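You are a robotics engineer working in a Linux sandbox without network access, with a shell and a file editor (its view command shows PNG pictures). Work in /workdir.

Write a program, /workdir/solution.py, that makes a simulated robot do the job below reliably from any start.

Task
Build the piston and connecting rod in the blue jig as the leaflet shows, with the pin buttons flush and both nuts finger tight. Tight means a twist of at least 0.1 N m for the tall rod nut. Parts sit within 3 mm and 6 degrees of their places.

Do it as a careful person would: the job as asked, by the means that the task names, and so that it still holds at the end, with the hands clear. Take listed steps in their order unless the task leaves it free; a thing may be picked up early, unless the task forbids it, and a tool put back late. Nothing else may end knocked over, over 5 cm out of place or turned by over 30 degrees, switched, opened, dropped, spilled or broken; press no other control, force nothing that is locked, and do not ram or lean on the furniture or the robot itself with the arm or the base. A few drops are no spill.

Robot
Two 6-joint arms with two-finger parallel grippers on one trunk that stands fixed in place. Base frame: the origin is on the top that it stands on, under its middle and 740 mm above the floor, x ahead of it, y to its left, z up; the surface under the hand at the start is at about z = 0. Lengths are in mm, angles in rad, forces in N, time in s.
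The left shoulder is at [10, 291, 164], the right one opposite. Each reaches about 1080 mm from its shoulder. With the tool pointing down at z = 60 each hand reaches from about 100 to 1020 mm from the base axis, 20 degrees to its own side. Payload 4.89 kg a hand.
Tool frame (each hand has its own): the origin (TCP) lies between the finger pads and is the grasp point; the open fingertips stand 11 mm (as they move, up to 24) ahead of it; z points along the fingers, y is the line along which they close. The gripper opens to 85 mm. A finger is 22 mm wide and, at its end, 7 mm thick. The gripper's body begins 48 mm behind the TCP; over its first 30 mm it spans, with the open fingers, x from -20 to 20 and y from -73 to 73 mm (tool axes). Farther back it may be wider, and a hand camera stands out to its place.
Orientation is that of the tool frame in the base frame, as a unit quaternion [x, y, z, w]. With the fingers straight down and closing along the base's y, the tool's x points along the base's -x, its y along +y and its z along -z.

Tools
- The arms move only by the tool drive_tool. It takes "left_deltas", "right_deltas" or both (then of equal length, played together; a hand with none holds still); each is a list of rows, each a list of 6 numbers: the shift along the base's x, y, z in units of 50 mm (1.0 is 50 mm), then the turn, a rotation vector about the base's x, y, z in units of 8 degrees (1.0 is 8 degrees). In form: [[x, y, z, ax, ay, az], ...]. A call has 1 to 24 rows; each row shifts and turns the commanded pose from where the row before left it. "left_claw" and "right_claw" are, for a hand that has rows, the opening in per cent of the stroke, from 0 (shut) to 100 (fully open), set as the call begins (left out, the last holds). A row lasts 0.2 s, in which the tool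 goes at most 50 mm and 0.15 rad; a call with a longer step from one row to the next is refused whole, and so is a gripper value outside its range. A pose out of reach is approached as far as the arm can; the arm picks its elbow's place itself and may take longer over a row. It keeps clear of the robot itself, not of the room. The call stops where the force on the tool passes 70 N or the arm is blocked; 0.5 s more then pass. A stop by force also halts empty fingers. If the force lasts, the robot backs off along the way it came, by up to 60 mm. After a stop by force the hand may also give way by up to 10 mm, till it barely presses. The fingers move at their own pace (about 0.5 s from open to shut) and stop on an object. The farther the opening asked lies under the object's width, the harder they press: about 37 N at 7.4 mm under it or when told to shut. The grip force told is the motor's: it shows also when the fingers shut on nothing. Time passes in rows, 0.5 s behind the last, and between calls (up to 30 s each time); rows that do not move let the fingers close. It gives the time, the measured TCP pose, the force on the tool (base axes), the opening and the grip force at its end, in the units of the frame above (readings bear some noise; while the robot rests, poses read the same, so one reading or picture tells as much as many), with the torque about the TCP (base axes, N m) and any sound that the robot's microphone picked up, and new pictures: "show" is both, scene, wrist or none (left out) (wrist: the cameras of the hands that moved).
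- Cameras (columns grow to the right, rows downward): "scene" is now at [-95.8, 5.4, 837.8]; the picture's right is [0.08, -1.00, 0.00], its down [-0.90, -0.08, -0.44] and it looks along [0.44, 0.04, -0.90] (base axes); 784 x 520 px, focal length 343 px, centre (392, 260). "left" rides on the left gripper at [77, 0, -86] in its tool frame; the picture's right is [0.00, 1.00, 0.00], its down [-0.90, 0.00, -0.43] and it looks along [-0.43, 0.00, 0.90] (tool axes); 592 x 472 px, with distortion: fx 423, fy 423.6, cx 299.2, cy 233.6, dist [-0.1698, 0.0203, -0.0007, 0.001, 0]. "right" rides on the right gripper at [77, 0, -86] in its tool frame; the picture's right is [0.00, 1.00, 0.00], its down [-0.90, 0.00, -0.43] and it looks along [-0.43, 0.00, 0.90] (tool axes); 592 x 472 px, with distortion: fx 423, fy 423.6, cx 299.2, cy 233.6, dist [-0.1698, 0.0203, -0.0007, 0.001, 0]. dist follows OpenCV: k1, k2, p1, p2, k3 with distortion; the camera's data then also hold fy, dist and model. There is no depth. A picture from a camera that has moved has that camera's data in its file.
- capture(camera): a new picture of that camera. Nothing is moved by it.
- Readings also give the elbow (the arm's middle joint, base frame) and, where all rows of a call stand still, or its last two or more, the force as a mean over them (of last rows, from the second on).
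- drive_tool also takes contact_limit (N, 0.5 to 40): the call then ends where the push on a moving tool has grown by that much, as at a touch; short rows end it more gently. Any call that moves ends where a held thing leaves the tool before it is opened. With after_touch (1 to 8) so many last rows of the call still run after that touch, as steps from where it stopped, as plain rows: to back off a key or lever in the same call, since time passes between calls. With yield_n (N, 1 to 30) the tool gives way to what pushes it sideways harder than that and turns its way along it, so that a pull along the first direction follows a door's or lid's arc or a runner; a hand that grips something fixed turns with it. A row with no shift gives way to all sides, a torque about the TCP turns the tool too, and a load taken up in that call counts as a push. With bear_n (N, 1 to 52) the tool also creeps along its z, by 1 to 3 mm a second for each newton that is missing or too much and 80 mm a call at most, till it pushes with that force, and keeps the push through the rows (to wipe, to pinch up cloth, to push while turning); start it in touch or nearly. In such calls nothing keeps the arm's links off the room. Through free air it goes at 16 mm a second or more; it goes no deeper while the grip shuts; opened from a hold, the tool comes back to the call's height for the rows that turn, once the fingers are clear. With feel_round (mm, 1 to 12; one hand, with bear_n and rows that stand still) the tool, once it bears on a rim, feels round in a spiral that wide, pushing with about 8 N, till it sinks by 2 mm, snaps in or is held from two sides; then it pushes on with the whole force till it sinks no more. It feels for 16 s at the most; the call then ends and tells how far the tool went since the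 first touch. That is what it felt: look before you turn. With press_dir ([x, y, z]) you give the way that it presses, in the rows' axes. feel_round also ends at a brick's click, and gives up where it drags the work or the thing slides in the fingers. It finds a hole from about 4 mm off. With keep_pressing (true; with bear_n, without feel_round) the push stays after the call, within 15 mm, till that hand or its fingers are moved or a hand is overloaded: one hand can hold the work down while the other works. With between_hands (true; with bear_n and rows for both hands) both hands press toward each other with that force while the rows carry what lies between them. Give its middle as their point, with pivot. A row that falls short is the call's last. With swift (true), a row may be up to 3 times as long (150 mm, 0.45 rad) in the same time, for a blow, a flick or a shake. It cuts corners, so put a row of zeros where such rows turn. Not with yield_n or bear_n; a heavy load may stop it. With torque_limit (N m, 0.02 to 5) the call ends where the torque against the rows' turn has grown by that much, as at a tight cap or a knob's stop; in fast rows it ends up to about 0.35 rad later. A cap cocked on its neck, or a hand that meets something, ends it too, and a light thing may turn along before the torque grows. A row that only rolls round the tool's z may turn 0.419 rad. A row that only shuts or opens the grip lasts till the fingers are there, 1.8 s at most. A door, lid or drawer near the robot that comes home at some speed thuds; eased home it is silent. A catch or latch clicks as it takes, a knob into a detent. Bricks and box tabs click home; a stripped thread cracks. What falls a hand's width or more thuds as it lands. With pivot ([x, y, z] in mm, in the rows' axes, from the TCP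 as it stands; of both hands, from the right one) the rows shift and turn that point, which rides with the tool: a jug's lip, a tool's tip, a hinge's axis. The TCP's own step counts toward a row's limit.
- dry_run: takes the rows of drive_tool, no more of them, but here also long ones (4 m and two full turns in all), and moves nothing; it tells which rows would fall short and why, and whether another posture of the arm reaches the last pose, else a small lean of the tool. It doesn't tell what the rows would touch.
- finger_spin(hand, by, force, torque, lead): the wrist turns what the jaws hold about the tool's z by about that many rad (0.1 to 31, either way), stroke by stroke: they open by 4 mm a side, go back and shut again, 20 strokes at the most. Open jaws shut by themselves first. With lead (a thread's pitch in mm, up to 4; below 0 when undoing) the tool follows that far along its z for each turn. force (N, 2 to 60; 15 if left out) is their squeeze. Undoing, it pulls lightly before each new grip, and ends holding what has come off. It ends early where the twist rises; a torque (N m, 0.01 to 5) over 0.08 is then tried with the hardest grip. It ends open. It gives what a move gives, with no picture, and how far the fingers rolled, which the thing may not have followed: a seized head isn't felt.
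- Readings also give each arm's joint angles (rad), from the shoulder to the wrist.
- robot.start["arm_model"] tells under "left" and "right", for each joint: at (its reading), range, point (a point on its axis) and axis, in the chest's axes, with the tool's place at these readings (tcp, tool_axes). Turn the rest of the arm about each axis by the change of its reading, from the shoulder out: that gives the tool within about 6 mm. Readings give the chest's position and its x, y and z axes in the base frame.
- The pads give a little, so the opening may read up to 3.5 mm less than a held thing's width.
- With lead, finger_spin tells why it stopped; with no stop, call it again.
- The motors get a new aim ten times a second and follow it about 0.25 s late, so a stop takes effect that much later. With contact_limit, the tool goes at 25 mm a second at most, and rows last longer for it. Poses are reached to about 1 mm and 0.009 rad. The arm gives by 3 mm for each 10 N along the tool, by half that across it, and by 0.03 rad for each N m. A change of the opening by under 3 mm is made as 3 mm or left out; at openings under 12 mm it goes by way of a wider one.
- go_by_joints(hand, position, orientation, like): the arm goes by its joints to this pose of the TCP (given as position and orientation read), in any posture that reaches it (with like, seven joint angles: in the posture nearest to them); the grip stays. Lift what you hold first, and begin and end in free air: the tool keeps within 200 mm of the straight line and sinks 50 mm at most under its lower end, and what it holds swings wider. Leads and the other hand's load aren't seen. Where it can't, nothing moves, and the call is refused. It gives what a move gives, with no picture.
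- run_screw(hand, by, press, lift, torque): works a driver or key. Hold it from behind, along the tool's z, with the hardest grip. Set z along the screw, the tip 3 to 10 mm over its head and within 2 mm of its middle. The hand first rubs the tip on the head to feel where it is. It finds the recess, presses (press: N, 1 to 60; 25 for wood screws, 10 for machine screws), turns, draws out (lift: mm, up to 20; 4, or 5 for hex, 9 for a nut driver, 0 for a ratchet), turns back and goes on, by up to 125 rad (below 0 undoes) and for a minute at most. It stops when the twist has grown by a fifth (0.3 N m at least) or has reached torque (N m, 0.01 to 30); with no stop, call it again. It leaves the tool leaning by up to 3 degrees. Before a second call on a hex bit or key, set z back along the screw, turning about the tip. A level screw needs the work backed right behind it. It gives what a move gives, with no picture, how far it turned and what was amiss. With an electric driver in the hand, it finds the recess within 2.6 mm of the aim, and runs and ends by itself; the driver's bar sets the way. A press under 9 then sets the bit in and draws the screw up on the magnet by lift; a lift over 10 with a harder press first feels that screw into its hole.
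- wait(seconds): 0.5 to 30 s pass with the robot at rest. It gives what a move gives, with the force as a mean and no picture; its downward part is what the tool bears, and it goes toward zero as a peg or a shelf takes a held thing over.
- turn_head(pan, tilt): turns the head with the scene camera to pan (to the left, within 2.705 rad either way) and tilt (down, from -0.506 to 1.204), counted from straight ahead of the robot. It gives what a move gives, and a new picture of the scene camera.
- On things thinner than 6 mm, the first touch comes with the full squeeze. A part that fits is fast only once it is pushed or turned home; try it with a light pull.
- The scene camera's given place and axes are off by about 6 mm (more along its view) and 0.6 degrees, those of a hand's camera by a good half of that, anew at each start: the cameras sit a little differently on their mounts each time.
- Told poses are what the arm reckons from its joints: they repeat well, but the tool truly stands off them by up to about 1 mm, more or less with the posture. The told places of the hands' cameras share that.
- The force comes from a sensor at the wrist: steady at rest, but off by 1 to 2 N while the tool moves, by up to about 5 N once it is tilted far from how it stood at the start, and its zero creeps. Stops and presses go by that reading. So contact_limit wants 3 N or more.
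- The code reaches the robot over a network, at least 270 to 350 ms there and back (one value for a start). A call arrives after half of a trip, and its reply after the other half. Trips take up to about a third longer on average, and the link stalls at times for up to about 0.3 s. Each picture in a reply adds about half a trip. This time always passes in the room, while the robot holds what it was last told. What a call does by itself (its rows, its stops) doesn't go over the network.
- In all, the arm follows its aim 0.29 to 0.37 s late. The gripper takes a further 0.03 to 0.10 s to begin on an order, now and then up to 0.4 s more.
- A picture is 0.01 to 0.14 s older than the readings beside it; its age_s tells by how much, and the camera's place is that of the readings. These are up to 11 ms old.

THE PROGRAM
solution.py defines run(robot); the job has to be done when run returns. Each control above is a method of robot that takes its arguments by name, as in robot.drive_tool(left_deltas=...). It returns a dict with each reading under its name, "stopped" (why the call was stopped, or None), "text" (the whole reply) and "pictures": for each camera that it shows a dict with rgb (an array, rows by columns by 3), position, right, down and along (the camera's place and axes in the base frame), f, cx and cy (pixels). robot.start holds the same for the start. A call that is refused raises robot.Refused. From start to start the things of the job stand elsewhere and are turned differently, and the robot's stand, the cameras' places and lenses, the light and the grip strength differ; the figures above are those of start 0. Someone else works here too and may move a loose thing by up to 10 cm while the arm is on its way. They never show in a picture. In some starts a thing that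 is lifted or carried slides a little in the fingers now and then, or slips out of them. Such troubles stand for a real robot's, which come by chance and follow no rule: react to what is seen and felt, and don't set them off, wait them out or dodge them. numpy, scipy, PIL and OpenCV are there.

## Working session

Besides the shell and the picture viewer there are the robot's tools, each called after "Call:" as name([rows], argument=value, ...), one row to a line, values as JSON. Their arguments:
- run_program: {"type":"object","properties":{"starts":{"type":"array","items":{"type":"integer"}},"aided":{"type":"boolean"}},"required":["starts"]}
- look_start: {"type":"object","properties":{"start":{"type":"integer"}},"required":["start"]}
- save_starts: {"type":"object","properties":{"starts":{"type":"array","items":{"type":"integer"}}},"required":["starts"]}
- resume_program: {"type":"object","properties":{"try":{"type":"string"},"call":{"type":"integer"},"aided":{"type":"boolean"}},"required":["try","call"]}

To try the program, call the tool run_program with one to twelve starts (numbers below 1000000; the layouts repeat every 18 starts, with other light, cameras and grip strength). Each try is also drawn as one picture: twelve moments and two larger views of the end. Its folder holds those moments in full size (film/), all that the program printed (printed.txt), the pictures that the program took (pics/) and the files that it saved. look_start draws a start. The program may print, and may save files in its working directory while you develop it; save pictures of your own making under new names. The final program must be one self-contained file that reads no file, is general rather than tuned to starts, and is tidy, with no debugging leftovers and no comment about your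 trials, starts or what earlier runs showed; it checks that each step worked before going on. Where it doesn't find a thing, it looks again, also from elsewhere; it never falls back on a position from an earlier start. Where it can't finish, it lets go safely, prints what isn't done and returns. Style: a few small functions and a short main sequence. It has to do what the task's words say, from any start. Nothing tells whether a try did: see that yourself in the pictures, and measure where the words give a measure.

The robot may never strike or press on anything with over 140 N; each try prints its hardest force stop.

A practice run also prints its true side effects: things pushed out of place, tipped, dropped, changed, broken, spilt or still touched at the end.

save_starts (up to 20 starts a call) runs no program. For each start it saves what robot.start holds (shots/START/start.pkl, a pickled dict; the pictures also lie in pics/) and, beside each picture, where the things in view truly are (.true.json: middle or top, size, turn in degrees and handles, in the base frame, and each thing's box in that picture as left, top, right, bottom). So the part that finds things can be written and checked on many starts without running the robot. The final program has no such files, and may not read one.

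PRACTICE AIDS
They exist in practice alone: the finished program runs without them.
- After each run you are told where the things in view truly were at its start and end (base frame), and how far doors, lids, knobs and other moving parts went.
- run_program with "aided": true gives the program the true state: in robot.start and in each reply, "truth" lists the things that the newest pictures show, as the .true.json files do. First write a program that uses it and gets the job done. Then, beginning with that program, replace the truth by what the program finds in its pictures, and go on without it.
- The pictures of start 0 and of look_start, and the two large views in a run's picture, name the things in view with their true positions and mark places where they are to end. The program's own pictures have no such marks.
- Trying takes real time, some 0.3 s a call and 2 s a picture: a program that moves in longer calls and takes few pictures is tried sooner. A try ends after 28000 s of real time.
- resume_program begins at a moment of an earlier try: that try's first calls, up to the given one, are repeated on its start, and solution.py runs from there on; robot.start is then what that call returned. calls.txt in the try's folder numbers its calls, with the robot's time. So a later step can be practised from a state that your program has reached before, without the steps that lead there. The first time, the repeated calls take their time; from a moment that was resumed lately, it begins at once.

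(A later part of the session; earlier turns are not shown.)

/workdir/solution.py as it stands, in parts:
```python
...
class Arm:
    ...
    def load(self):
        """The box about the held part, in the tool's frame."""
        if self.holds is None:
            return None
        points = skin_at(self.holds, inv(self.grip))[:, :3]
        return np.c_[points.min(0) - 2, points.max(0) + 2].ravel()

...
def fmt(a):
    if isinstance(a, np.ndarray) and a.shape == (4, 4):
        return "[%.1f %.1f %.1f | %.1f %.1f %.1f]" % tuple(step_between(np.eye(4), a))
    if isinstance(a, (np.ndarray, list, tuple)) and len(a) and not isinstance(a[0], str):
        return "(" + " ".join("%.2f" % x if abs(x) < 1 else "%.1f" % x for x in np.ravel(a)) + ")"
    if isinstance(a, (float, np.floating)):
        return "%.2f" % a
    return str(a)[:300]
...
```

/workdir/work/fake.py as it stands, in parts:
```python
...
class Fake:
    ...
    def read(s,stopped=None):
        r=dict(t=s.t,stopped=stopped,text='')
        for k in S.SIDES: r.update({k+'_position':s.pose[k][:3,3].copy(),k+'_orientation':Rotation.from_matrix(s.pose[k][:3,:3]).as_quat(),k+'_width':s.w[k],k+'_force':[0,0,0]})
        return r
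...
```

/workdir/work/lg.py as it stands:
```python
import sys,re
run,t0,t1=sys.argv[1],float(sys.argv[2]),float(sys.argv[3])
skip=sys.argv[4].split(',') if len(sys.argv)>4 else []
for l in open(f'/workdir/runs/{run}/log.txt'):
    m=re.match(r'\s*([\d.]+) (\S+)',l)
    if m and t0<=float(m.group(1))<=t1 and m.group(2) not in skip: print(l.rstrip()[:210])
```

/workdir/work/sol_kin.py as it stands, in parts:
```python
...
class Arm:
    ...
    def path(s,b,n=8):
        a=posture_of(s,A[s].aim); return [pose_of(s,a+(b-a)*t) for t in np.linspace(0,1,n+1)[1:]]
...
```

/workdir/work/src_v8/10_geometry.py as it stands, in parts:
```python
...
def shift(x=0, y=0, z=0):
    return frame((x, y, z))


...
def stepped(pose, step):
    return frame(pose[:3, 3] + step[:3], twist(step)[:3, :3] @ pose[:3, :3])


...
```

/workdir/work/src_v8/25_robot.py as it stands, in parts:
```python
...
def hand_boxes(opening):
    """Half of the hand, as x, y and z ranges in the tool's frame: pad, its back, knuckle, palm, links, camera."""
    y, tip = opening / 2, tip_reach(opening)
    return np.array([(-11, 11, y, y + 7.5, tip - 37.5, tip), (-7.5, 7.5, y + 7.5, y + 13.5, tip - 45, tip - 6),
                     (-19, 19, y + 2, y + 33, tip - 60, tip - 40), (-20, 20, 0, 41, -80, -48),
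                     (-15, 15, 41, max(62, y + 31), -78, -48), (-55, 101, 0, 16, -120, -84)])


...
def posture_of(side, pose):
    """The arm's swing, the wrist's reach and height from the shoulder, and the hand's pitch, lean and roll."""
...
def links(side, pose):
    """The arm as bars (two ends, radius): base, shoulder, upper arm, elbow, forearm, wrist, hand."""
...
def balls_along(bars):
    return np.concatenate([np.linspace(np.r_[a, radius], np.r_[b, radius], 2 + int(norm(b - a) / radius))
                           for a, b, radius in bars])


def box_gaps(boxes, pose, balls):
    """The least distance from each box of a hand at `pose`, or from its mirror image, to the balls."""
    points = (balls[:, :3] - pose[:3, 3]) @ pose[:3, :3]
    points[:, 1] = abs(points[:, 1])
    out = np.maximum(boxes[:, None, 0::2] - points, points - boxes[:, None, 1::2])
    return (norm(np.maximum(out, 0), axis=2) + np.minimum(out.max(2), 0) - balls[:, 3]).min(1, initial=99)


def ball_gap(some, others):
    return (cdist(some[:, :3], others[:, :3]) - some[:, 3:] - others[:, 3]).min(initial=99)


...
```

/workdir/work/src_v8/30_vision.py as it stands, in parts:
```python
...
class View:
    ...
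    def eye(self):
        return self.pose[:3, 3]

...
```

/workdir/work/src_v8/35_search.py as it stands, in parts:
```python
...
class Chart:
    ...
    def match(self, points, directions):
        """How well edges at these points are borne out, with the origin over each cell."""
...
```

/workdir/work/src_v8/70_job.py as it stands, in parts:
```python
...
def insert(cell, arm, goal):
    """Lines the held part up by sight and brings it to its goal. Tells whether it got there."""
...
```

View /workdir/work/m.png

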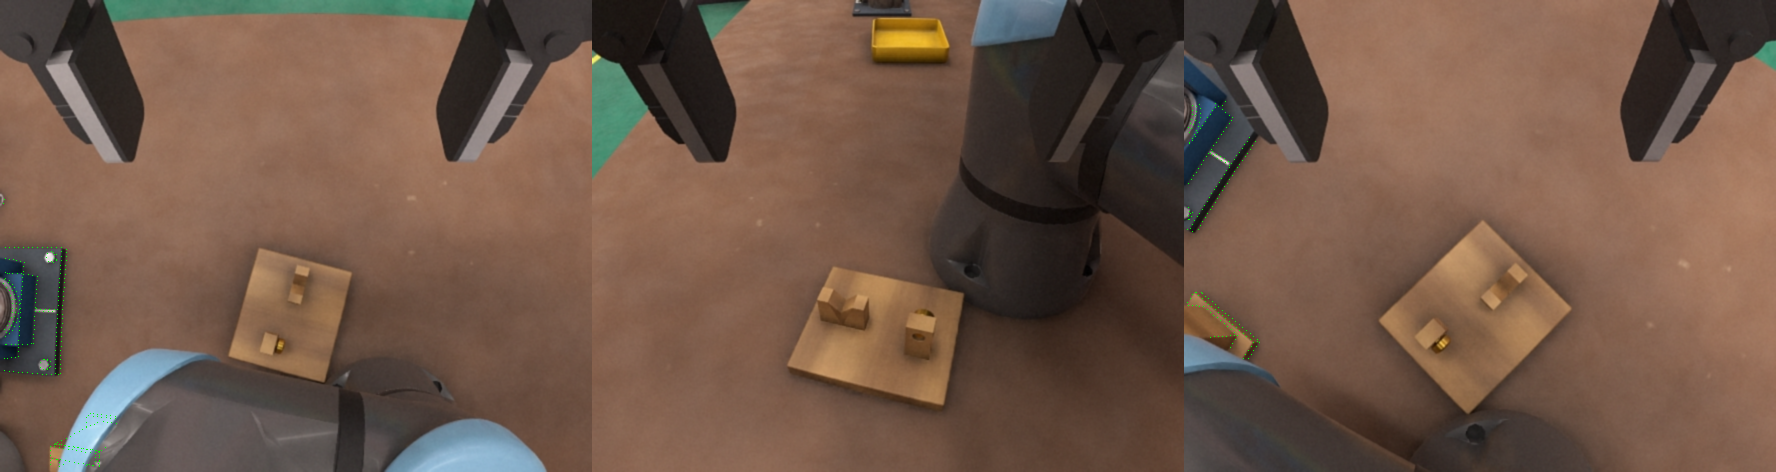

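```bash
cd /workdir; for d in runs/*_start1 runs/*_start19 runs/*_start37 runs/*_start55 runs/*_start73; do [ -f $d/log.txt ] && { echo $d; grep -E "take first button" $d/log.txt | cut -c1-150 | head -3; grep -c "meet the robot" $d/log.txt; }; done; grep -h "meet the robot" runs/03*/log.txt | sed -E 's/.*\((row [0-9]+: )?//' | cut -c1-60 | sort | uniq -c | sort -rn | head; grep -c "meet the robot" runs/03*/log.txt | grep -v ":0"
```

```text
runs/019_start1
0
runs/020_start19
1
runs/022_start19
 405.0 take first button left [11.7 -1.3 20.3 | -111.1 -119.3 46.0] 28 28.50 (31.5 29.0)
 460.2 take first button right [9.5 -12.7 16.5 | 111.1 -119.3 -46.0] 28 28.50 (0.72 15.0)
 536.8 take first button right [-0.0 -12.7 19.0 | -119.3 119.3 15.7] 28 28.50 (3.3 15.0)
11
runs/027_start55
 429.9 take first button left [10.6 1.0 18.4 | -110.9 -123.4 54.7] 28 8.50 (36.8 2.5)
29
runs/032_start73
99
    825 the arm would meet the robot's body; short by 53.0 mm and 0.
    209 the arm would meet the robot's body; short by 113.0 mm and 0
    188 the arm would meet the robot's body; short by 202.0 mm and 0
     89 the arm would meet the robot's body; short by 82.0 mm and 0.
     79 the arm would meet the robot's body; short by 143.0 mm and 0
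     24 the arm would meet the robot's body; short by 172.0 mm and 0
     19 the arm would meet the robot's body; short by 15.0 mm and 0.
     14 the arm would meet the robot's body; short by 7.0 mm and 0.0
     12 the arm would meet the robot's body; short by 16.0 mm and 0.
      9 the arm would meet the robot's body; short by 12.0 mm and 0.
runs/032_start73/log.txt:99
runs/032_start75/log.txt:1419
runs/032_start77/log.txt:16
runs/032_start78/log.txt:4
runs/032_start79/log.txt:10
runs/032_start80/log.txt:2
runs/032_start84/log.txt:9
```

```bash
cd /workdir; sed -n 1,12p runs/032_start73/calls.txt | cut -c1-200; grep -n dry_run runs/032_start73/calls.txt | sed -n 60,64p | cut -c1-600
```

```text
1 3.5 s drive_tool
2 3.8 s dry_run
3 5.8 s drive_tool
4 6.1 s capture
5 6.6 s dry_run
6 9.6 s drive_tool
7 9.9 s capture
8 10.4 s dry_run
9 13.2 s drive_tool
10 13.5 s capture
11 14.1 s dry_run
12 18.7 s drive_tool
176:176 399.0 s dry_run
177:177 399.4 s dry_run
178:178 399.9 s dry_run
179:179 400.3 s dry_run
180:180 400.8 s dry_run
```

```bash
cd /workdir; cat work/fake.py | head -60; grep -n "fault" runs/032_start73/log.txt | head -12 | cut -c1-140; python3 work/lg.py 032_start75 270 330 fault | cut -c1-200 | head -30
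```

```text
"""kinematic dry run of the planner: fake.py layouts..."""
import sys,pickle,time,os,numpy as np
sys.path.insert(0,'/workdir'); import solution as S
from numpy.linalg import inv
from scipy.spatial.transform import Rotation
class Fake:
    class Refused(Exception): pass
    def __init__(s):
        s.pose={k:S.pose_of(k,(-30,330,600,0,0,0)) for k in S.SIDES}; s.w={k:85 for k in S.SIDES}; s.t=0; s.start=s.read(); s.next_width=0
    def read(s,stopped=None):
        r=dict(t=s.t,stopped=stopped,text='')
        for k in S.SIDES: r.update({k+'_position':s.pose[k][:3,3].copy(),k+'_orientation':Rotation.from_matrix(s.pose[k][:3,:3]).as_quat(),k+'_width':s.w[k],k+'_force':[0,0,0]})
        return r
    def drive_tool(s,**a):
        for k in S.SIDES:
            rows=a.get(k+'_deltas',[]); assert len(rows)<=24
            for row in rows:
                st=np.array(row)*S.ROW_UNITS
                assert np.linalg.norm(st[:3])<=50.01 and (np.linalg.norm(st[3:])<8.6 or np.linalg.norm(st[3:5])<0.5 and abs(st[5])<24),st
                s.pose[k]=S.stepped(s.pose[k],st); s.t+=0.2
            if k+'_claw' in a: s.w[k]=a[k+'_claw']*.85 or s.next_width
        s.t+=1; return s.read()
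    def dry_run(s,**a): return {'every row is in reach':1}
    def finger_spin(s,**a): return s.read('rose to the torque')
LOG=[]
S.note=lambda *a: LOG.append(a); S.watch=S.checkpoint=S.dropped=lambda *a:None
S.draw_out=lambda cell,arm,board: arm.move([S.frame(18*cell.things[board][:3,:3]@S.OUT)@arm.aim])
for i in map(int,sys.argv[1:]):
    robot=Fake(); things=pickle.load(open(f'/workdir/work/things{i}.pkl','rb')); LOG.clear()
    if (inv(things['jig'])@things['pin board'])[1,3]>0: things['jig']=things['jig']@S.turn('z',180)
    def survey(cell):
        for n,p in things.items(): cell.place(n,p)
        return True
    S.survey=survey
    class V: tool=np.eye(4)
    S.Cell.look=lambda s,arm: V
    def confirm(cell,name,view): robot.next_width=[l for l in LOG if l[0]=='take'][-1][-2].width if 0 else S._w
    S.confirm=confirm
    old=getattr(S,'_plans',None) or S.plans; S._plans=old
    def plans(*a):
        for p in old(*a): S._w=p[1].width; yield p
    S.plans=plans
    S.grip_seen=lambda cell,arm,view: arm.grip
    S.sighted=lambda *a: np.eye(4)
    S.inspect=lambda cell,arm,name,goal: cell.place(name,goal.pose)
    S.shows_brass=lambda *a: True
    h=[0]
    def nut_height(*a): h[0]+=1; return 7.5*(h[0]%2)
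    S.nut_height=nut_height
    S.find=lambda cell,name,*a: cell.place(name,cell.last_seen[name])
    t=time.process_time(); S.run(robot)
    out=[]
    for l in LOG:
        if l[0]=='take':
            kind=S.kind_of(l[1]); out.append('%s:%s c%d t%s'%(l[1].replace('first ','1').replace('second ','2')[:6],l[2][0],l[5],'/'.join('%.0f'%x for x in l[6])))
        if l[0] in('SETBACK','UNFINISHED'): out.append(str(l[1]))
    print(i,'cpu %.0f sim %.0f'%(time.process_time()-t,robot.t),' '.join(out),flush=True)
56: 252.2 fault right right hand would fall short: row 8, 9, 10, 11 (row 8: the arm would meet the robot's body; short by 12.0 mm and 0.0 ra
57: 252.2 fault right right hand would fall short: row 10, 11, 12, 13 (row 10: the arm would meet the robot's body; short by 190.0 mm and 0.
68: 310.6 fault right right hand would fall short: row 7, 8 (row 7: the arm would meet the robot's body; short by 15.0 mm and 0.0 rad; anoth
69: 310.6 fault right right hand would fall short: row 7, 8 (row 7: the arm would meet the robot's body; short by 15.0 mm and 0.0 rad; anoth
70: 310.6 fault right right hand would fall short: row 8, 9 (row 8: the arm would meet the robot's body; short by 15.0 mm and 0.0 rad; anoth
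71: 310.6 fault right right hand would fall short: row 8, 9 (row 8: the arm would meet the robot's body; short by 15.0 mm and 0.0 rad; anoth
72: 310.6 fault right right hand would fall short: row 7, 8, 9 (row 7: the arm would meet the robot's body; short by 16.0 mm and 0.0 rad; an
73: 310.6 fault right right hand would fall short: row 7, 8, 9 (row 7: the arm would meet the robot's body; short by 16.0 mm and 0.0 rad; an
74: 310.6 fault right right hand would fall short: row 8, 9, 10 (row 8: the arm would meet the robot's body; short by 16.0 mm and 0.0 rad; a
75: 310.6 fault right right hand would fall short: row 8, 9, 10 (row 8: the arm would meet the robot's body; short by 16.0 mm and 0.0 rad; a
76: 310.6 fault right right hand would fall short: row 8, 9, 10 (row 8: the arm would meet the robot's body; short by 15.0 mm and 0.0 rad; a
77: 310.6 fault right right hand would fall short: row 7, 8, 9 (row 7: the arm would meet the robot's body; short by 15.0 mm and 0.0 rad; an
 284.6 take first button left [-7.8 -7.6 18.9 | -114.9 114.9 -22.9] 28 8.50 (22.8 16.0)
 284.6 pic 25 left
 284.6 confirm pin board [0.2 1.0 -0.0 | -0.0 0.0 -0.2] 0.77
 284.6 confirm first button [-0.1 0.1 -0.0 | 0.0 -0.0 -0.0] 0.54
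 296.4 pic 26 left TRUE-belief (-0.29 0.60 -0.89) tilt 94 yaw 151.00
 296.4 draw out 12.11 [0.5 -4.5 0.3 | 0.0 0.0 2.2] (0.60 -1.0 -0.20)
 299.7 SETBACK the left arm did not get there (it fell short)
 320.8 SETBACK there is nowhere to put the first button
 320.8 SETBACK there is nowhere to put the first button
 320.8 SETBACK there is nowhere to put the first button
 320.8 SETBACK there is nowhere to put the first button
 320.8 SETBACK there is nowhere to put the first button
 320.8 SETBACK there is nowhere to put the first button
 320.8 SETBACK there is nowhere to put the first button
 320.8 SETBACK there is nowhere to put the first button
 320.8 SETBACK there is nowhere to put the first button
 320.8 SETBACK there is nowhere to put the first button
 320.8 SETBACK there is nowhere to put the first button
 320.8 SETBACK there is nowhere to put the first button
 320.8 SETBACK there is nowhere to put the first button
 320.8 SETBACK there is nowhere to put the first button
 320.8 SETBACK there is nowhere to put the first button
 320.8 UNFINISHED there is nowhere to put the first button
 320.8 SETBACK there is nowhere to put the first button
 320.8 SETBACK there is nowhere to put the first button
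 320.8 SETBACK there is nowhere to put the first button
 320.8 SETBACK there is nowhere to put the first button
 320.8 SETBACK there is nowhere to put the first button
 320.8 SETBACK there is nowhere to put the first button
 320.8 SETBACK there is nowhere to put the first button
```

```bash
cd /workdir; awk '$1>=270 && $1<=322' runs/032_start75/moves.txt | cut -c1-190; grep fault runs/032_start75/log.txt | awk '$1>=296' | cut -c1-200 | awk '!s[$0]++' | head -8; python3 - <<'E'
import pickle,numpy as np
s=pickle.load(open('runs/032_start75/state09.pkl','rb'))
import solution as S
for n,p in s['things'].items(): print(n,S.fmt(p))
E
```

```text
 279.8 left n3 [287.6 6.2 169.9 | 114.7 115.3 -22.0] miss (-0.04 0.61 -0.06 -0.10 -0.34 0.44) F (0.10 0.10 -0.40) w 22.4   BORE pis 0.0 pin -1.0
 281.2 left n1 [287.7 6.0 169.6 | 114.9 115.6 -22.8] miss (0.08 0.10 -0.33 -0.05 0.47 0.09) F (-0.10 -0.10 -0.10) w 27.6   BORE pis 0.0 pin -1.0
 284.6 left n12 [239.7 287.1 92.8 | -99.0 -134.9 30.7] miss (-0.49 0.18 0.16 -0.22 0.08 -0.04) F (0.80 -0.50 0.20) w 27.6   BORE pis 0.0 pin -1.0
 286.5 left n1 [241.2 286.0 92.8 | -99.3 -135.0 30.4] miss (0.67 0.25 0.19 -0.18 -0.25 0.06) F (0.00 -0.10 -0.20) w 27.6   BORE pis 0.0 pin -1.0
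 287.7 left n1 [241.2 286.0 92.7 | -98.8 -134.5 30.0] miss (0.67 0.25 0.09 0.48 0.27 -0.01) F (-0.10 -0.10 0.20) w 27.6   BORE pis 0.0 pin -1.0
 288.8 left n1 [240.1 285.9 92.5 | -99.3 -135.1 30.3] miss (-0.43 0.15 -0.11 -0.09 -0.32 0.05) F (0.00 0.00 -0.30) w 27.6   BORE pis 0.0 pin -1.0
 291.4 left n8 [227.2 278.3 55.5 | -98.9 -134.7 30.5] miss (0.42 -0.24 -0.24 0.01 0.20 0.08) F (0.60 -0.10 0.10) w 27.6 {'contact_limit': 9}  BORE pis 0.0 pin -1.0
 292.8 left n1 [227.2 278.3 55.6 | -98.9 -134.7 30.7] miss (0.42 -0.24 -0.14 -0.08 0.27 0.09) F (0.70 0.20 0.10) w 14.1   BORE pis 0.0 pin -1.0
 296.4 left n13 [220.7 295.3 54.9 | -98.9 -134.7 30.7] miss (-0.69 -0.22 -0.27 -0.04 0.13 0.04) F (0.60 -1.0 -0.20) w 14.1 {'contact_limit': 20}  BORE pis 0.0 pin -1.0
 299.7 left n13 [217.3 303.6 55.0 | -98.8 -134.8 30.9] miss (2.2 -8.8 -0.17 -0.12 0.22 0.15) F (0.00 -0.20 -0.40) w 14.1 {'contact_limit': 20}  BORE pis 0.0 pin -1.0
 320.8 right n20 [-38.9 -858.7 521.0 | -155.7 -90.1 0.4] miss (0.09 0.69 -1.00 -0.02 0.26 0.10) F (0.00 -0.50 -0.20) w 85.1   BORE pis 0.0 pin -1.0
 299.7 fault left left hand would fall short: row 1 (row 1: the arm would meet the robot's body; short by 53.0 mm and 0.0 rad; another posture of the arm reaches the la
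 299.7 fault left left hand would fall short: row 1, 2 (row 1: the arm would meet the robot's body; short by 53.0 mm and 0.0 rad; another posture of the arm reaches the
 299.7 fault left left hand would fall short: row 1, 2 (row 1: the arm would meet the robot's body; short by 113.0 mm and 0.0 rad; another posture of the arm reaches th
 299.7 fault left left hand would fall short: row 1 (row 1: the arm would meet the robot's body; short by 113.0 mm and 0.0 rad; another posture of the arm reaches the l
 320.8 fault left left hand would fall short: row 1 (row 1: the arm would meet the robot's body; short by 202.0 mm and 0.0 rad; another posture of the arm reaches the l
 320.8 fault left left hand would fall short: row 1, 2 (row 1: the arm would meet the robot's body; short by 202.0 mm and 0.0 rad; another posture of the arm reaches th
 320.8 fault left left hand would fall short: row 1 (row 1: the arm would meet the robot's body; short by 113.0 mm and 0.0 rad; another posture of the arm reaches the l
 320.8 fault left left hand would fall short: row 1, 2 (row 1: the arm would meet the robot's body; short by 113.0 mm and 0.0 rad; another posture of the arm reaches th
leaflet [650.1 -195.5 0.7 | 0.0 0.0 5.0]
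jig [272.9 -70.0 0.0 | 0.0 -0.0 180.0]
rack [263.7 80.4 0.0 | 0.0 0.0 28.9]
bearing board [303.5 -312.8 0.0 | 0.0 -0.0 -3.5]
second button [252.1 -250.2 37.4 | 4.0 -0.1 -3.4]
lower shell [348.1 -320.5 44.3 | 0.0 -0.0 -3.5]
gauge [351.7 -260.6 44.3 | 0.0 -0.0 -3.5]
upper shell [344.8 -375.4 12.0 | 5.4 179.9 0.0]
pin board [193.6 258.6 0.1 | 0.0 -0.0 -161.7]
first button [221.8 268.8 37.5 | 0.9 -5.6 -161.6]
cap [419.2 -158.3 0.0 | -0.0 -0.0 -42.5]
first nut [184.3 -393.0 0.1 | 0.0 0.5 41.8]
second nut [418.1 -411.0 0.0 | 0.0 -0.0 -152.7]
piston [272.9 -70.0 36.0 | 0.0 -0.0 180.0]
rod [272.9 -70.0 151.0 | 0.0 -0.0 180.0]
pin [272.9 -70.0 62.9 | 0.0 -0.0 180.0]
```

```bash
cd /workdir; cat > work/t_body.py <<'E'
import sys,numpy as np
sys.path.insert(0,'/workdir'); import solution as S
def P(*v): return S.stepped(np.eye(4),np.array(v,float))
def show(side,p,w):
    bars=S.links(side,p); post=S.posture_of(side,p)
    print(S.fmt(p),'posture',post.round(0),'span',np.hypot(*post[1:3]).round())
    for k in range(5):
        print('  link',k,S.box_gaps(S.hand_boxes(w),p,S.balls_along(bars[k:k+1])).round(0),[round(S.ball_gap(S.balls_along(bars[k:k+1]),S.balls_along(bars[j:j+1]))) for j in range(5,11)])
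show('left',P(217.3,303.6,55,-98.8,-134.8,30.9),14)
show('left',P(217.3,303.6,75,-98.8,-134.8,30.9),14)
show('left',P(227.2,278.3,55,-98.8,-134.8,30.9),14)
E
python3 work/t_body.py; ls runs | grep -E "^013"; ls runs/013*/ | head -20; ls work/*.py | tr '\n' ' '
```

```text
[217.3 303.6 55.0 | -98.8 -134.8 30.9] posture [ 16. 121. 152.  23.  -5. -89.] span 194.0
  link 0 [99. 99. 88. 90. 84. 68.] [77, 99, 99, 80, 70, 96]
  link 1 [81. 73. 50. 48. 27. 73.] [88, 88, 61, 18, 69, 65]
  link 2 [90. 82. 59. 57. 36. 85.] [83, 83, 70, 27, 80, 74]
  link 3 [99. 99. 99. 99. 99. 99.] [99, 99, 99, 99, 99, 99]
  link 4 [99. 99. 99. 99. 99. 99.] [-87, 40, 77, 99, 99, 99]
[217.3 303.6 75.0 | -98.8 -134.8 30.9] posture [ 16. 121. 172.  23.  -5. -89.] span 210.0
  link 0 [99. 99. 86. 92. 85. 67.] [94, 99, 99, 81, 69, 96]
  link 1 [69. 62. 41. 41. 20. 70.] [99, 99, 61, 11, 68, 58]
  link 2 [78. 71. 50. 50. 29. 82.] [97, 97, 70, 20, 79, 67]
  link 3 [99. 99. 99. 99. 99. 99.] [99, 99, 99, 99, 99, 99]
  link 4 [99. 99. 99. 99. 99. 99.] [-87, 40, 77, 99, 99, 99]
[227.2 278.3 55.0 | -98.8 -134.8 30.9] posture [  9. 141. 151.  22.  -7. -83.] span 207.0
  link 0 [99. 99. 99. 99. 99. 81.] [90, 99, 99, 99, 84, 99]
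  link 1 [99. 93. 69. 67. 48. 84.] [99, 99, 83, 41, 82, 87]
  link 2 [99. 99. 78. 76. 57. 99.] [94, 94, 92, 50, 98, 96]
  link 3 [99. 99. 99. 99. 99. 99.] [99, 99, 99, 99, 99, 99]
  link 4 [99. 99. 99. 99. 99. 99.] [-87, 40, 77, 99, 99, 99]
013_start0
calls.txt
dry.pkl
film
film.png
pics
printed.txt
solution.py
work/boards.py work/bore.py work/btn.py work/crop.py work/data.py work/drift.py work/dv.py work/exp1.py work/exp10.py work/exp11.py work/exp12.py work/exp13.py work/exp14.py work/exp15.py work/exp2.py work/exp3.py work/exp4.py work/exp5.py work/exp6.py work/exp7.py work/exp8.py work/exp9.py work/exp_arm.py work/explore1.py work/explore2.py work/explore3.py work/fake.py work/fit_body.py work/fit_body2.py work/fit_body3.py work/fit_body4.py work/geo.py work/kin.py work/lg.py work/lib0.py work/m_all.py work/m_jig.py work/m_joint.py work/mc.py work/mont.py work/offline.py work/ov.py work/p1.py work/p2.py work/p3.py work/rel.py work/rel2.py work/sol_kin.py work/sub.py work/t_body.py work/t_btn.py work/t_btn2.py work/t_btn3.py work/t_btn4.py work/t_cal.py work/t_cal2.py work/t_cal3.py work/t_dbg.py work/t_det.py work/t_drop.py work/t_evid.py work/t_grip.py work/t_grip2.py work/t_hand.py work/t_l1.py work/t_loc.py work/t_loose.py work/t_mem.py work/t_mem2.py work/t_nut.py work/t_nut2.py work/t_plan.py work/t_plan2.py work/t_rich.py work/t_see.py work/t_seq.py work/t_stand.py work/t_state.py work/t_stuck.py work/t_tumble.py work/t_wall.py work/t_wall2.py 
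```

```bash
cd /workdir; cat work/fit_body4.py | head -50; cat runs/013_start0/solution.py | tail -60
```

```text
import pickle,numpy as np
from numpy.linalg import norm
from scipy.optimize import minimize
F,E=pickle.load(open('work/FE.pkl','rb'))
def cap(B,a,b,r):
    a,b=np.array(a,float),np.array(b,float); v=b-a; t=np.clip((B[...,:3]-a)@v/(v@v),0,1); return norm(B[...,:3]-a-t[...,None]*v,axis=-1)-r-B[...,3]
def clr(B,p): return np.minimum(cap(B,(p[0],0,0),(p[1],0,700),p[2]),cap(B,(p[3],0,-40),(p[3],0,p[4]),p[5]))
F=F[clr(F,[0,-170,30,0,10,55]).min(1)<60]
def cost(p): return np.minimum(abs(clr(E,p).min(1)),25).sum()+np.maximum(-clr(F,p).min(1),0).sum()*.5
best=min((minimize(cost,np.array([0,-190,30,0,0,50])+np.random.randn(6)*10,method='Powell') for k in range(4)),key=lambda r:r.fun); p=best.x; print(p.round(1),best.fun)
c=clr(E,p); i=c.argmin(1)
names=['upper']*14+['elbow']*6+['fore']*14+sum([[k]*6 for k in 'w1 w2 w3 body fing cam knuck'.split()],[])
import collections; D=collections.defaultdict(list)
for k in range(len(E)): D[names[i[k]]].append((round(c[k,i[k]]),round(E[k,i[k],2])))
for k,v in D.items(): print(k,sorted(v))
print(np.sort(clr(F,p).min(1))[:20].round())
    def over(s, pose, z=240, claw=None):
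        up = lambda p: frame((p[0,3], p[1,3], max(p[2,3], z)), p[:3,:3])
        a, b = up(s.aim), up(pose)
        ya, yb = (wrap(heading(-p[:3,0]), 360) for p in (a, b))
        mid = frame((a[:3,3]+b[:3,3])/2, (turn('z', (ya+yb)/2) @ DOWN)[:3,:3])
        s.go(a, mid, b, pose, claw=claw) if abs(ya-yb) > 90 else s.go(a, b, pose, claw=claw)
    def look(s):
        r = s.robot.capture(camera=s.side); v = View(r['pictures'][s.side]); v.pose = v.told @ twist(CAL[s.side])
        v.tool = v.told @ inv(CAMERA); v.blind = finger_shape(s.width).at(v.tool).triangles
        s.truth = r.get('truth')
        return v
def truth(arm, *names):
    for t in arm.truth or []:
        if any(n in t['name'] for n in names): print('   TRUE', t['name'], t['centre'], t['yaw'], t['tilt'], t['foot_top_z'])
def show(tag, T, q=None): print('  ', tag, np.round(T[:3,3],2), np.round(Rotation.from_matrix(T[:3,:3]).as_euler('xyz', degrees=True),2), q)
def cam_at(target, dist, yaw, pitch):
    R = turn('z', yaw) @ turn('y', 25.6-pitch) @ DOWN
    return shift(*target) @ R @ frame(axes=CAMERA[:3,:3]) @ shift(z=-dist) @ inv(CAMERA)
JIG=shift(271.65,-20.3); RACK=shift(301.56,165.08)@turn('z',12.8); PINB=shift(287.4,321.6)@turn('z',-145.6); BEAR=shift(322.3,-215.5)@turn('z',.43)
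FLAT=(2,2,1,0,0,2)
SIDES={'left':1,'right':-1}
ARM_BASE=np.array([60.,420,164])
def mirrored(pose,side):
    m=np.diag([1,SIDES[side],1,1]); return m@pose@m
def posture_of(side,pose):
    pose=mirrored(pose,side); x,z=pose[:3,0],pose[:3,2]
    wrist=pose[:3,3]-242*z-ARM_BASE
    swing=np.arctan2(wrist[1],wrist[0])+np.arcsin(min(134/norm(wrist[:2]),1))
    ahead,left=np.array([np.cos(swing),np.sin(swing),0]),np.array([-np.sin(swing),np.cos(swing),0])
    link=unit(np.cross(z,left)); wrist=wrist-100*link
    pitch,lean,roll=np.arctan2(-link[2],link@ahead),np.arcsin(z@left),np.arctan2(np.cross(link,x)@z,-link@x)
    return np.r_[np.degrees(swing),wrist@ahead,wrist[2],np.degrees([pitch,lean,roll])]
def pose_of(side,p):
    swing,reach,height,pitch,lean,roll=p
    return mirrored(frame(ARM_BASE)@turn('z',swing)@shift(reach,-134,height)@turn('y',pitch)@shift(100)@turn('x',lean)@turn('z',roll)@DOWN@shift(z=242),side)
import re, pickle
def run(robot):
    A={s:Arm(robot,s) for s in SIDES}
    for s in SIDES: print(s,np.round(posture_of(s,A[s].pose),1),np.round(np.degrees(robot.start[s+'_joint angles']),1))
    def path(s,b,n=8):
        a=posture_of(s,A[s].aim); return [pose_of(s,a+(b-a)*t) for t in np.linspace(0,1,n+1)[1:]]
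    def park(s,h,reach=330,z=600): A[s].go(*path(s,np.array([h,reach,z,0,0,0.]))); print('park',s,h,np.round(posture_of(s,A[s].pose),1),A[s].r['t'])
    rng=np.random.default_rng(0); data=[]
    for s,other,h,zones,n in (('left','right',20,('own','pole','other'),330),('right','left',120,('own','pole','other'),330)):
        park(other,h); park(s,-20,400,500); k=0
        while k<n:
            zone=zones[k%3]
            if zone=='own': r,a=rng.uniform(110,330),np.radians(rng.uniform(-110,30)); xy=(60+r*np.cos(a),420+r*np.sin(a))
            elif zone=='pole': xy=(rng.uniform(-30,220),rng.uniform(-200,200))
            else: xy=(rng.uniform(20,340),rng.uniform(-420,-130))
            az=rng.uniform(0,360); R=turn('z',az)@turn('y',rng.choice([0,0,15,30,45]))@turn('z',rng.uniform(0,360))@DOWN
            low=mirrored(shift(*xy,5)@R,s); high=shift(z=420)@low
            pl,ph=posture_of(s,low),posture_of(s,high)
            if max(abs(pl[5]),abs(ph[5]))>170 or norm(step_between(pose_of(s,ph),high))>1 or norm(pl[1:3])>800 or norm(ph[1:3])>800 or ph[1]<20: continue
            k+=1; poses=path(s,ph)+[low]; rows=[]; a=A[s].aim
            for b in poses: rows.append(list(step_between(a,b)/[50,50,50,8,8,8])); a=b
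            try: r=robot.dry_run(**{s+'_deltas':rows})
            except robot.Refused as e: continue
            data.append(dict(side=s,zone=zone,poses=poses,start=A[s].aim,other=A[other].pose,text=r['text']))
    pickle.dump(data,open('dry.pkl','wb')); print(len(data))
```

```bash
cd /workdir; cat > work/t_body2.py <<'E'
import sys,pickle,re,numpy as np,collections
sys.path.insert(0,'/workdir'); import solution as S
D=pickle.load(open('runs/013_start0/dry.pkl','rb'))
E,F=collections.defaultdict(list),collections.defaultdict(list)
def gaps(d,p):
    bars=S.links(d['side'],p); ob=S.links('right' if d['side']=='left' else 'left',d['other'])
    bx=S.hand_boxes(85)
    out={}
    for nm,b in [('own%d'%k,bars[k:k+1]) for k in range(3)]+[('oth%d'%k,ob[k:k+1]) for k in range(3)]+[('mast',[S.MAST])]:
        g=S.box_gaps(bx,p,S.balls_along(b))
        for i,x in enumerate(g): out[nm,i]=x
        if not nm.startswith('own'): out[nm,'arm']=S.ball_gap(S.balls_along(bars[2:8])[3:],S.balls_along(b))
        else: out[nm,'wrist']=S.ball_gap(S.balls_along(bars[6:8]),S.balls_along(b))
    return out
n=0
for d in D:
    t=d['text']; low=d['poses'][-1]; N=len(d['poses'])
    if 'every row is in reach' in t: p=low; T=F
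    else:
        m=re.search(r'short: row (\d+) \(row \d+: ([^;]*); short by ([\d.]+)',t)
        if not m or int(m.group(1))!=N or ('body' not in m.group(2) and 'other' not in m.group(2)): continue
        p=S.shift(z=float(m.group(3)))@low; T=E
    po=S.posture_of(d['side'],p)
    if np.hypot(*po[1:3])<162: continue
    g=gaps(d,p); k=min(g,key=g.get); T[k].append(round(g[k]))
for k in sorted(E,key=str): print(k,'edge',sorted(E[k]),'free',sorted(F[k])[:6])
E
python3 work/t_body2.py
```

```text
('mast', 'arm') edge [-15, -15, -14, -13, -13, -13, -13, -13, -12, -12, -12, -11, -11, -7, -3, -2, -2, 2, 3, 8, 8, 8, 10, 10, 13, 13, 14, 15, 18, 21] free [3, 3, 7, 14, 17, 25]
('mast', 0) edge [-9, -2, 3] free []
('mast', 2) edge [-14, -14, -13, -13, -13, -13, -12, -12, -11, -7, -2, 7, 11] free [40, 58, 67, 80, 91, 92]
('mast', 3) edge [-8] free []
('mast', 4) edge [-11, -8, 12, 39] free [33, 37, 39, 45, 49, 51]
('mast', 5) edge [-22, -18, -17, -16, -16, -15, -15, -15, -14, -14, -13, -12, -12, -12, -11, -11, -9, -7, -7, -5, 11] free [7, 9, 11, 14, 15, 16]
('oth0', 0) edge [18, 23] free [37, 72]
('oth0', 1) edge [16] free []
('oth0', 2) edge [-8, -6, 8] free [21, 25, 28, 29, 31, 35]
('oth0', 5) edge [-8, -4, 2, 8, 9] free [5, 13, 22, 29, 48, 51]
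('oth1', 2) edge [14] free [66, 93]
('oth2', 0) edge [30] free []
('oth2', 2) edge [5] free []
('own0', 2) edge [0, 5, 18] free [55, 77, 84, 92]
('own1', 0) edge [3, 6, 14, 15, 19, 19, 20, 20, 20, 22, 23, 23, 24, 24, 24, 25] free []
('own1', 2) edge [9, 14, 15, 15, 16, 19, 19] free [66, 92, 95]
('own1', 5) edge [11, 11, 12, 13, 13] free [52, 59, 66, 94, 98]
('own2', 0) edge [2, 14, 22, 22, 23, 25, 25] free []
```

```bash
cd /workdir; python3 work/lg.py 032_start79 1130 1500 fault,sighted,spin | cut -c1-175 | head -70
```

```text
1184.2 pic 85 right
1184.2 nut height [0.1 -0.1 -0.0 | 0.1 0.0 13.6] 0.80
1184.2 ===== pressing the shaken buttons back cpu 256.30 MB 118 795 04:22
1201.7 press -1 0 [-0.0 -19.0 17.6 | -115.2 115.2 22.4] -0.87 (0.00 1.4 -0.10) True BORE pis 0.6 pin 2.6 but 21.6
1214.1 press 1 0 [-0.0 -21.2 14.8 | -110.4 110.4 29.6] 2.53 (-0.30 -1.0 0.40) True BORE pis -0.4 pin 0.6 but 19.6
1217.7 centred BORE pis -0.4 pin -0.4 but 17.6
1221.5 pic 86 left piston -0 t0 on pin -0 t5 button -19 t90 button 18 t90
1221.5 brass 2.79
1223.4 pic 87 right piston -0 t0 on pin -0 t5 button -19 t90 button 18 t90
1223.4 brass 2.61
1223.4 ===== second nut cpu 256.93 MB 118 795 04:23
1266.0 take second nut right [-4.6 -17.2 28.3 | -93.9 122.4 25.2] 28.40 96 (30.0 10.3)
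1266.0 pic 88 right
1266.0 confirm second nut [0.1 2.4 0.1 | -0.0 -0.0 -0.5] 0.84
1270.7 SETBACK the fingers are held up on their way to the second nut
1280.2 pic 89 right snut(318 -48 18 t0)
1280.2 locate second nut [319.9 -48.3 10.0 | -0.0 -0.0 52.4] 0.69
1291.1 pic 90 right snut(318 -48 18 t0)
1298.2 pic 91 right snut(318 -48 18 t0)
1298.2 closely second nut [318.6 -48.4 10.1 | -0.0 -0.0 52.8] 0.79
1298.2 evidence 0.76 True
1334.7 take second nut right [-0.0 -16.8 25.1 | -110.4 110.4 29.6] 29 57 (30.0 8.0)
1334.7 pic 92 right
1334.7 confirm second nut [-0.3 1.9 0.1 | 0.0 -0.0 2.4] 0.82
1349.6 SETBACK the fingers missed the second nut
1359.2 pic 93 right snut(318 -48 18 t0)
1359.2 locate second nut [319.4 -48.5 10.0 | -0.0 0.0 90.0] 0.65
1370.2 pic 94 right snut(318 -48 18 t0)
1377.1 pic 95 right snut(318 -48 18 t0)
1377.1 closely second nut [318.4 -48.4 10.5 | 0.0 -0.0 55.3] 0.76
1377.1 evidence 0.74 True
1413.6 take second nut right [-0.0 -16.8 25.1 | -110.4 110.4 29.6] 29 57 (30.0 8.0)
1413.6 pic 96 right
1413.6 confirm second nut [-0.5 1.6 0.0 | 0.0 0.0 0.3] 0.80
1420.5 SETBACK the fingers are held up on their way to the second nut
1429.7 pic 97 right snut(318 -48 18 t0)
1429.7 locate second nut [319.5 -48.1 10.6 | 2.5 -1.4 64.7] 0.65
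1440.6 pic 98 right snut(318 -48 18 t0)
1447.5 pic 99 right snut(318 -48 18 t0)
1447.5 closely second nut [318.4 -48.4 10.4 | 0.0 -0.0 53.2] 0.76
1447.5 evidence 0.75 True
1484.2 take second nut right [-0.0 -16.8 25.1 | -110.4 110.4 29.6] 29 57 (30.0 8.0)
1484.2 pic 100 right
1484.2 confirm second nut [-0.3 1.6 0.1 | 0.0 -0.0 1.5] 0.76
1495.9 SETBACK the fingers missed the second nut
```

```bash
cd /workdir; awk '$1>=1262 && $1<=1276 || $1>=1330 && $1<=1352' runs/032_start79/moves.txt | cut -c1-180; grep -E "jig|DROPP" runs/032_start79/log.txt | grep -v sighted | head -5 | cut -c1-150; python3 work/dv.py 032_start79 88,91,92 -c 3 -r 130 -s 2
```

```text
1263.0 right n1 [272.3 -102.5 200.8 | -110.5 110.5 29.4] miss (0.01 -0.23 0.62 0.08 0.04 0.01) F (-0.50 0.20 -0.20) w 28.3   BORE pis -0.4 pin -0.4 but -19.4 but 17.6
1266.0 right n10 [343.8 -77.3 73.0 | -147.5 68.6 39.9] miss (0.92 0.06 0.06 0.11 0.26 0.27) F (-0.80 0.60 -0.40) w 28.3   BORE pis -0.4 pin -0.4 but -19.4 but 17.6
1267.7 right n1 [341.2 -75.8 73.0 | -147.1 69.4 39.4] miss (0.51 0.26 -0.00 -0.05 -0.00 0.20) F (-0.90 0.80 -0.50) w 28.3   BORE pis -0.4 pin -0.4 but -19.4
1270.7 right n9 [329.3 -62.6 42.1 | -146.8 69.9 39.4] miss (1.3 -2.0 3.7 -0.00 0.04 -0.22) F (-1.0 0.10 -1.1) w 28.3 {'contact_limit': 9} stopped in row 9 (right hand): the force o
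1273.2 right n8 [344.2 -76.9 74.4 | -146.8 69.9 39.4] miss (0.86 0.43 1.4 0.00 0.00 0.00) F (-1.1 0.70 -0.90) w 28.3 {'contact_limit': 25}  BORE pis -0.4 pin -0.4 but -19.4
1275.4 right n3 [344.5 -76.8 200.7 | -146.7 69.8 39.2] miss (1.2 0.53 0.73 0.05 -0.15 -0.04) F (-1.5 0.80 -0.70) w 28.3   BORE pis -0.4 pin -0.4 but -19.4
1330.5 right n1 [307.6 -69.6 236.0 | -87.9 152.0 4.0] miss (-0.10 -0.21 -0.11 0.09 0.10 0.04) F (0.00 0.60 -0.30) w 28.8   BORE pis -0.4 pin -0.4 but -19.4 but 17.6
1334.7 right n16 [348.0 -70.9 70.5 | -156.5 52.7 42.3] miss (0.18 -0.22 0.67 0.11 0.17 0.03) F (-1.1 0.70 -0.70) w 28.8   BORE pis -0.4 pin -0.4 but -19.4 but 17.6
1336.5 right n1 [346.8 -68.9 70.6 | -158.0 49.9 42.2] miss (-0.22 -0.34 0.70 0.08 -0.12 -0.26) F (-1.2 0.50 -0.50) w 28.8   BORE pis -0.4 pin -0.4 but -19.4
1337.7 right n1 [347.6 -68.7 69.5 | -158.0 49.9 42.2] miss (0.58 -0.14 -0.40 0.08 -0.12 -0.26) F (-1.2 0.80 -0.50) w 28.8   BORE pis -0.4 pin -0.4 but -19.4
1338.9 right n1 [347.4 -68.6 69.6 | -158.3 49.3 42.4] miss (0.38 -0.04 -0.30 0.01 -0.01 0.26) F (-1.1 1.0 -0.60) w 28.8   BORE pis -0.4 pin -0.4 but -19.4
1341.5 right n8 [331.5 -57.2 37.7 | -158.2 49.4 42.4] miss (0.90 -0.07 2.4 0.09 -0.03 0.12) F (2.4 -0.40 6.4) w 29.1 {'contact_limit': 9}  BORE pis -0.4 pin -0.4 but -19.4
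1342.7 right n1 [331.5 -57.2 37.6 | -158.1 49.4 42.3] miss (0.90 -0.07 2.3 0.19 -0.07 0.09) F (2.2 -0.40 5.4) w 29.1   BORE pis -0.4 pin -0.4 but -19.4
1344.0 right n1 [331.3 -57.2 37.4 | -158.2 49.7 42.0] miss (0.70 -0.07 2.1 -0.04 -0.23 -0.11) F (2.6 1.5 7.7) w 29.1   BORE pis -0.4 pin -0.4 but -19.4
1345.2 right n1 [331.5 -57.1 36.9 | -157.9 50.1 42.7] miss (0.90 0.03 1.6 0.06 0.27 -0.35) F (2.4 1.0 10.0) w 29.7   BORE pis -0.4 pin -0.4 but -19.4
1347.3 right n1 [331.9 -56.6 37.1 | -157.9 50.3 42.6] miss (0.85 0.51 1.0 -0.03 0.04 -0.29) F (2.6 1.1 10.0) w 27.2   BORE pis -0.4 pin -0.4 but -19.4
1349.6 right n1 [331.7 -56.9 37.0 | -157.6 50.6 42.5] miss (0.22 -0.04 0.41 0.04 0.03 -0.42) F (-1.3 1.1 -0.90) w 29.7   BORE pis -0.4 pin -0.4 but -19.4
  20.0 jig [272.0 -17.8 0.0 | -0.0 -0.0 -179.8] 0.61
 549.1 DROPPED lower shell [396.6 -170.0 259.9 | 3.1 180.0 -0.4]
```

View /workdir/work/m.png

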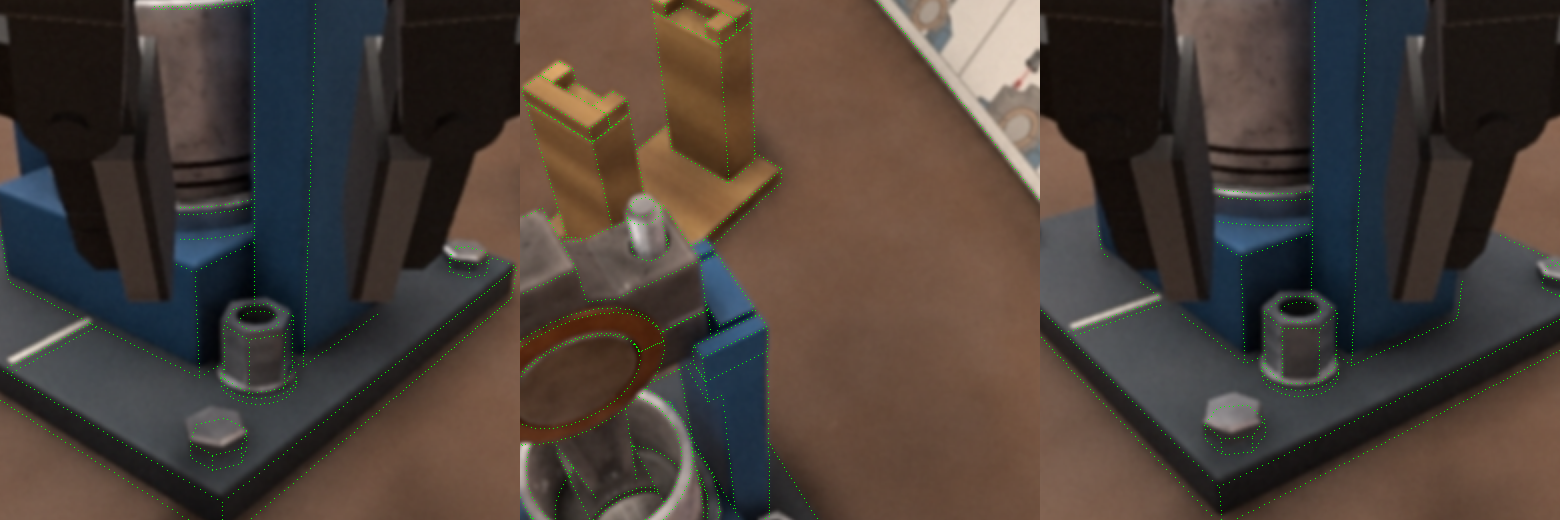

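```bash
cd /workdir; for d in runs/*_start7 runs/*_start25 runs/*_start43 runs/*_start61; do [ -f $d/log.txt ] && { echo $d; grep -E -A3 "take second nut" $d/log.txt | grep -E "take|confirm|SETB" | cut -c1-150 | head -6; }; done; echo; grep -h -E "held up|missed the" runs/03[0-2]*/log.txt runs/02[7-9]*/log.txt | sed -E 's/^ *[0-9.]+ //' | sort | uniq -c; grep -c -E "held up|missed the" runs/03[0-2]*/log.txt runs/02[7-9]*/log.txt | grep -v :0
```

```text
runs/020_start25
runs/022_start25
runs/026_start43
runs/027_start61

      4 SETBACK the fingers are held up on their way to the cap
      6 SETBACK the fingers are held up on their way to the second nut
      1 SETBACK the fingers missed the first button
     14 SETBACK the fingers missed the first nut
     10 SETBACK the fingers missed the second nut
      1 UNFINISHED the fingers missed the first nut
runs/032_start74/log.txt:1
runs/032_start79/log.txt:11
runs/032_start87/log.txt:3
runs/032_start89/log.txt:4
runs/027_start58/log.txt:3
runs/027_start59/log.txt:12
runs/027_start71/log.txt:2
```

```bash
cd /workdir; python3 - <<'E'
import glob,re,numpy as np
rows=[]
for f in glob.glob('runs/03[0-2]*/log.txt')+glob.glob('runs/02[7-9]*/log.txt'):
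    L=open(f).read().split('\n'); cur=None
    for l in L:
        m=re.match(r'\s*[\d.]+ take (.*) (left|right) \[.*\] ([\d.]+) ([\d.]+) \(([\d.]+) ',l)
        if m: cur=[m.group(1),float(m.group(5))]
        m=re.match(r'\s*[\d.]+ confirm (.*) \[(\S+) (\S+) (\S+) \|',l)
        if m and cur and cur[0].split()[-1] in('nut','cap','piston') and m.group(1)==cur[0]:
            rows.append((cur[1],np.hypot(float(m.group(2)),float(m.group(3))),cur[0])); cur=None
for lo,hi in((0,5),(5,20),(20,35),(35,60)):
    v=np.array([r[1] for r in rows if lo<=r[0]<hi]); print(lo,hi,len(v),np.percentile(v,[25,50,75,90]).round(1) if len(v) else '')
E
```

```text
0 5 72 [0.4 0.6 0.9 1.2]
5 20 25 [0.3 0.4 1.2 2.1]
20 35 18 [0.7 1.7 2.1 2.3]
35 60 33 [0.2 0.5 0.8 1.1]
```

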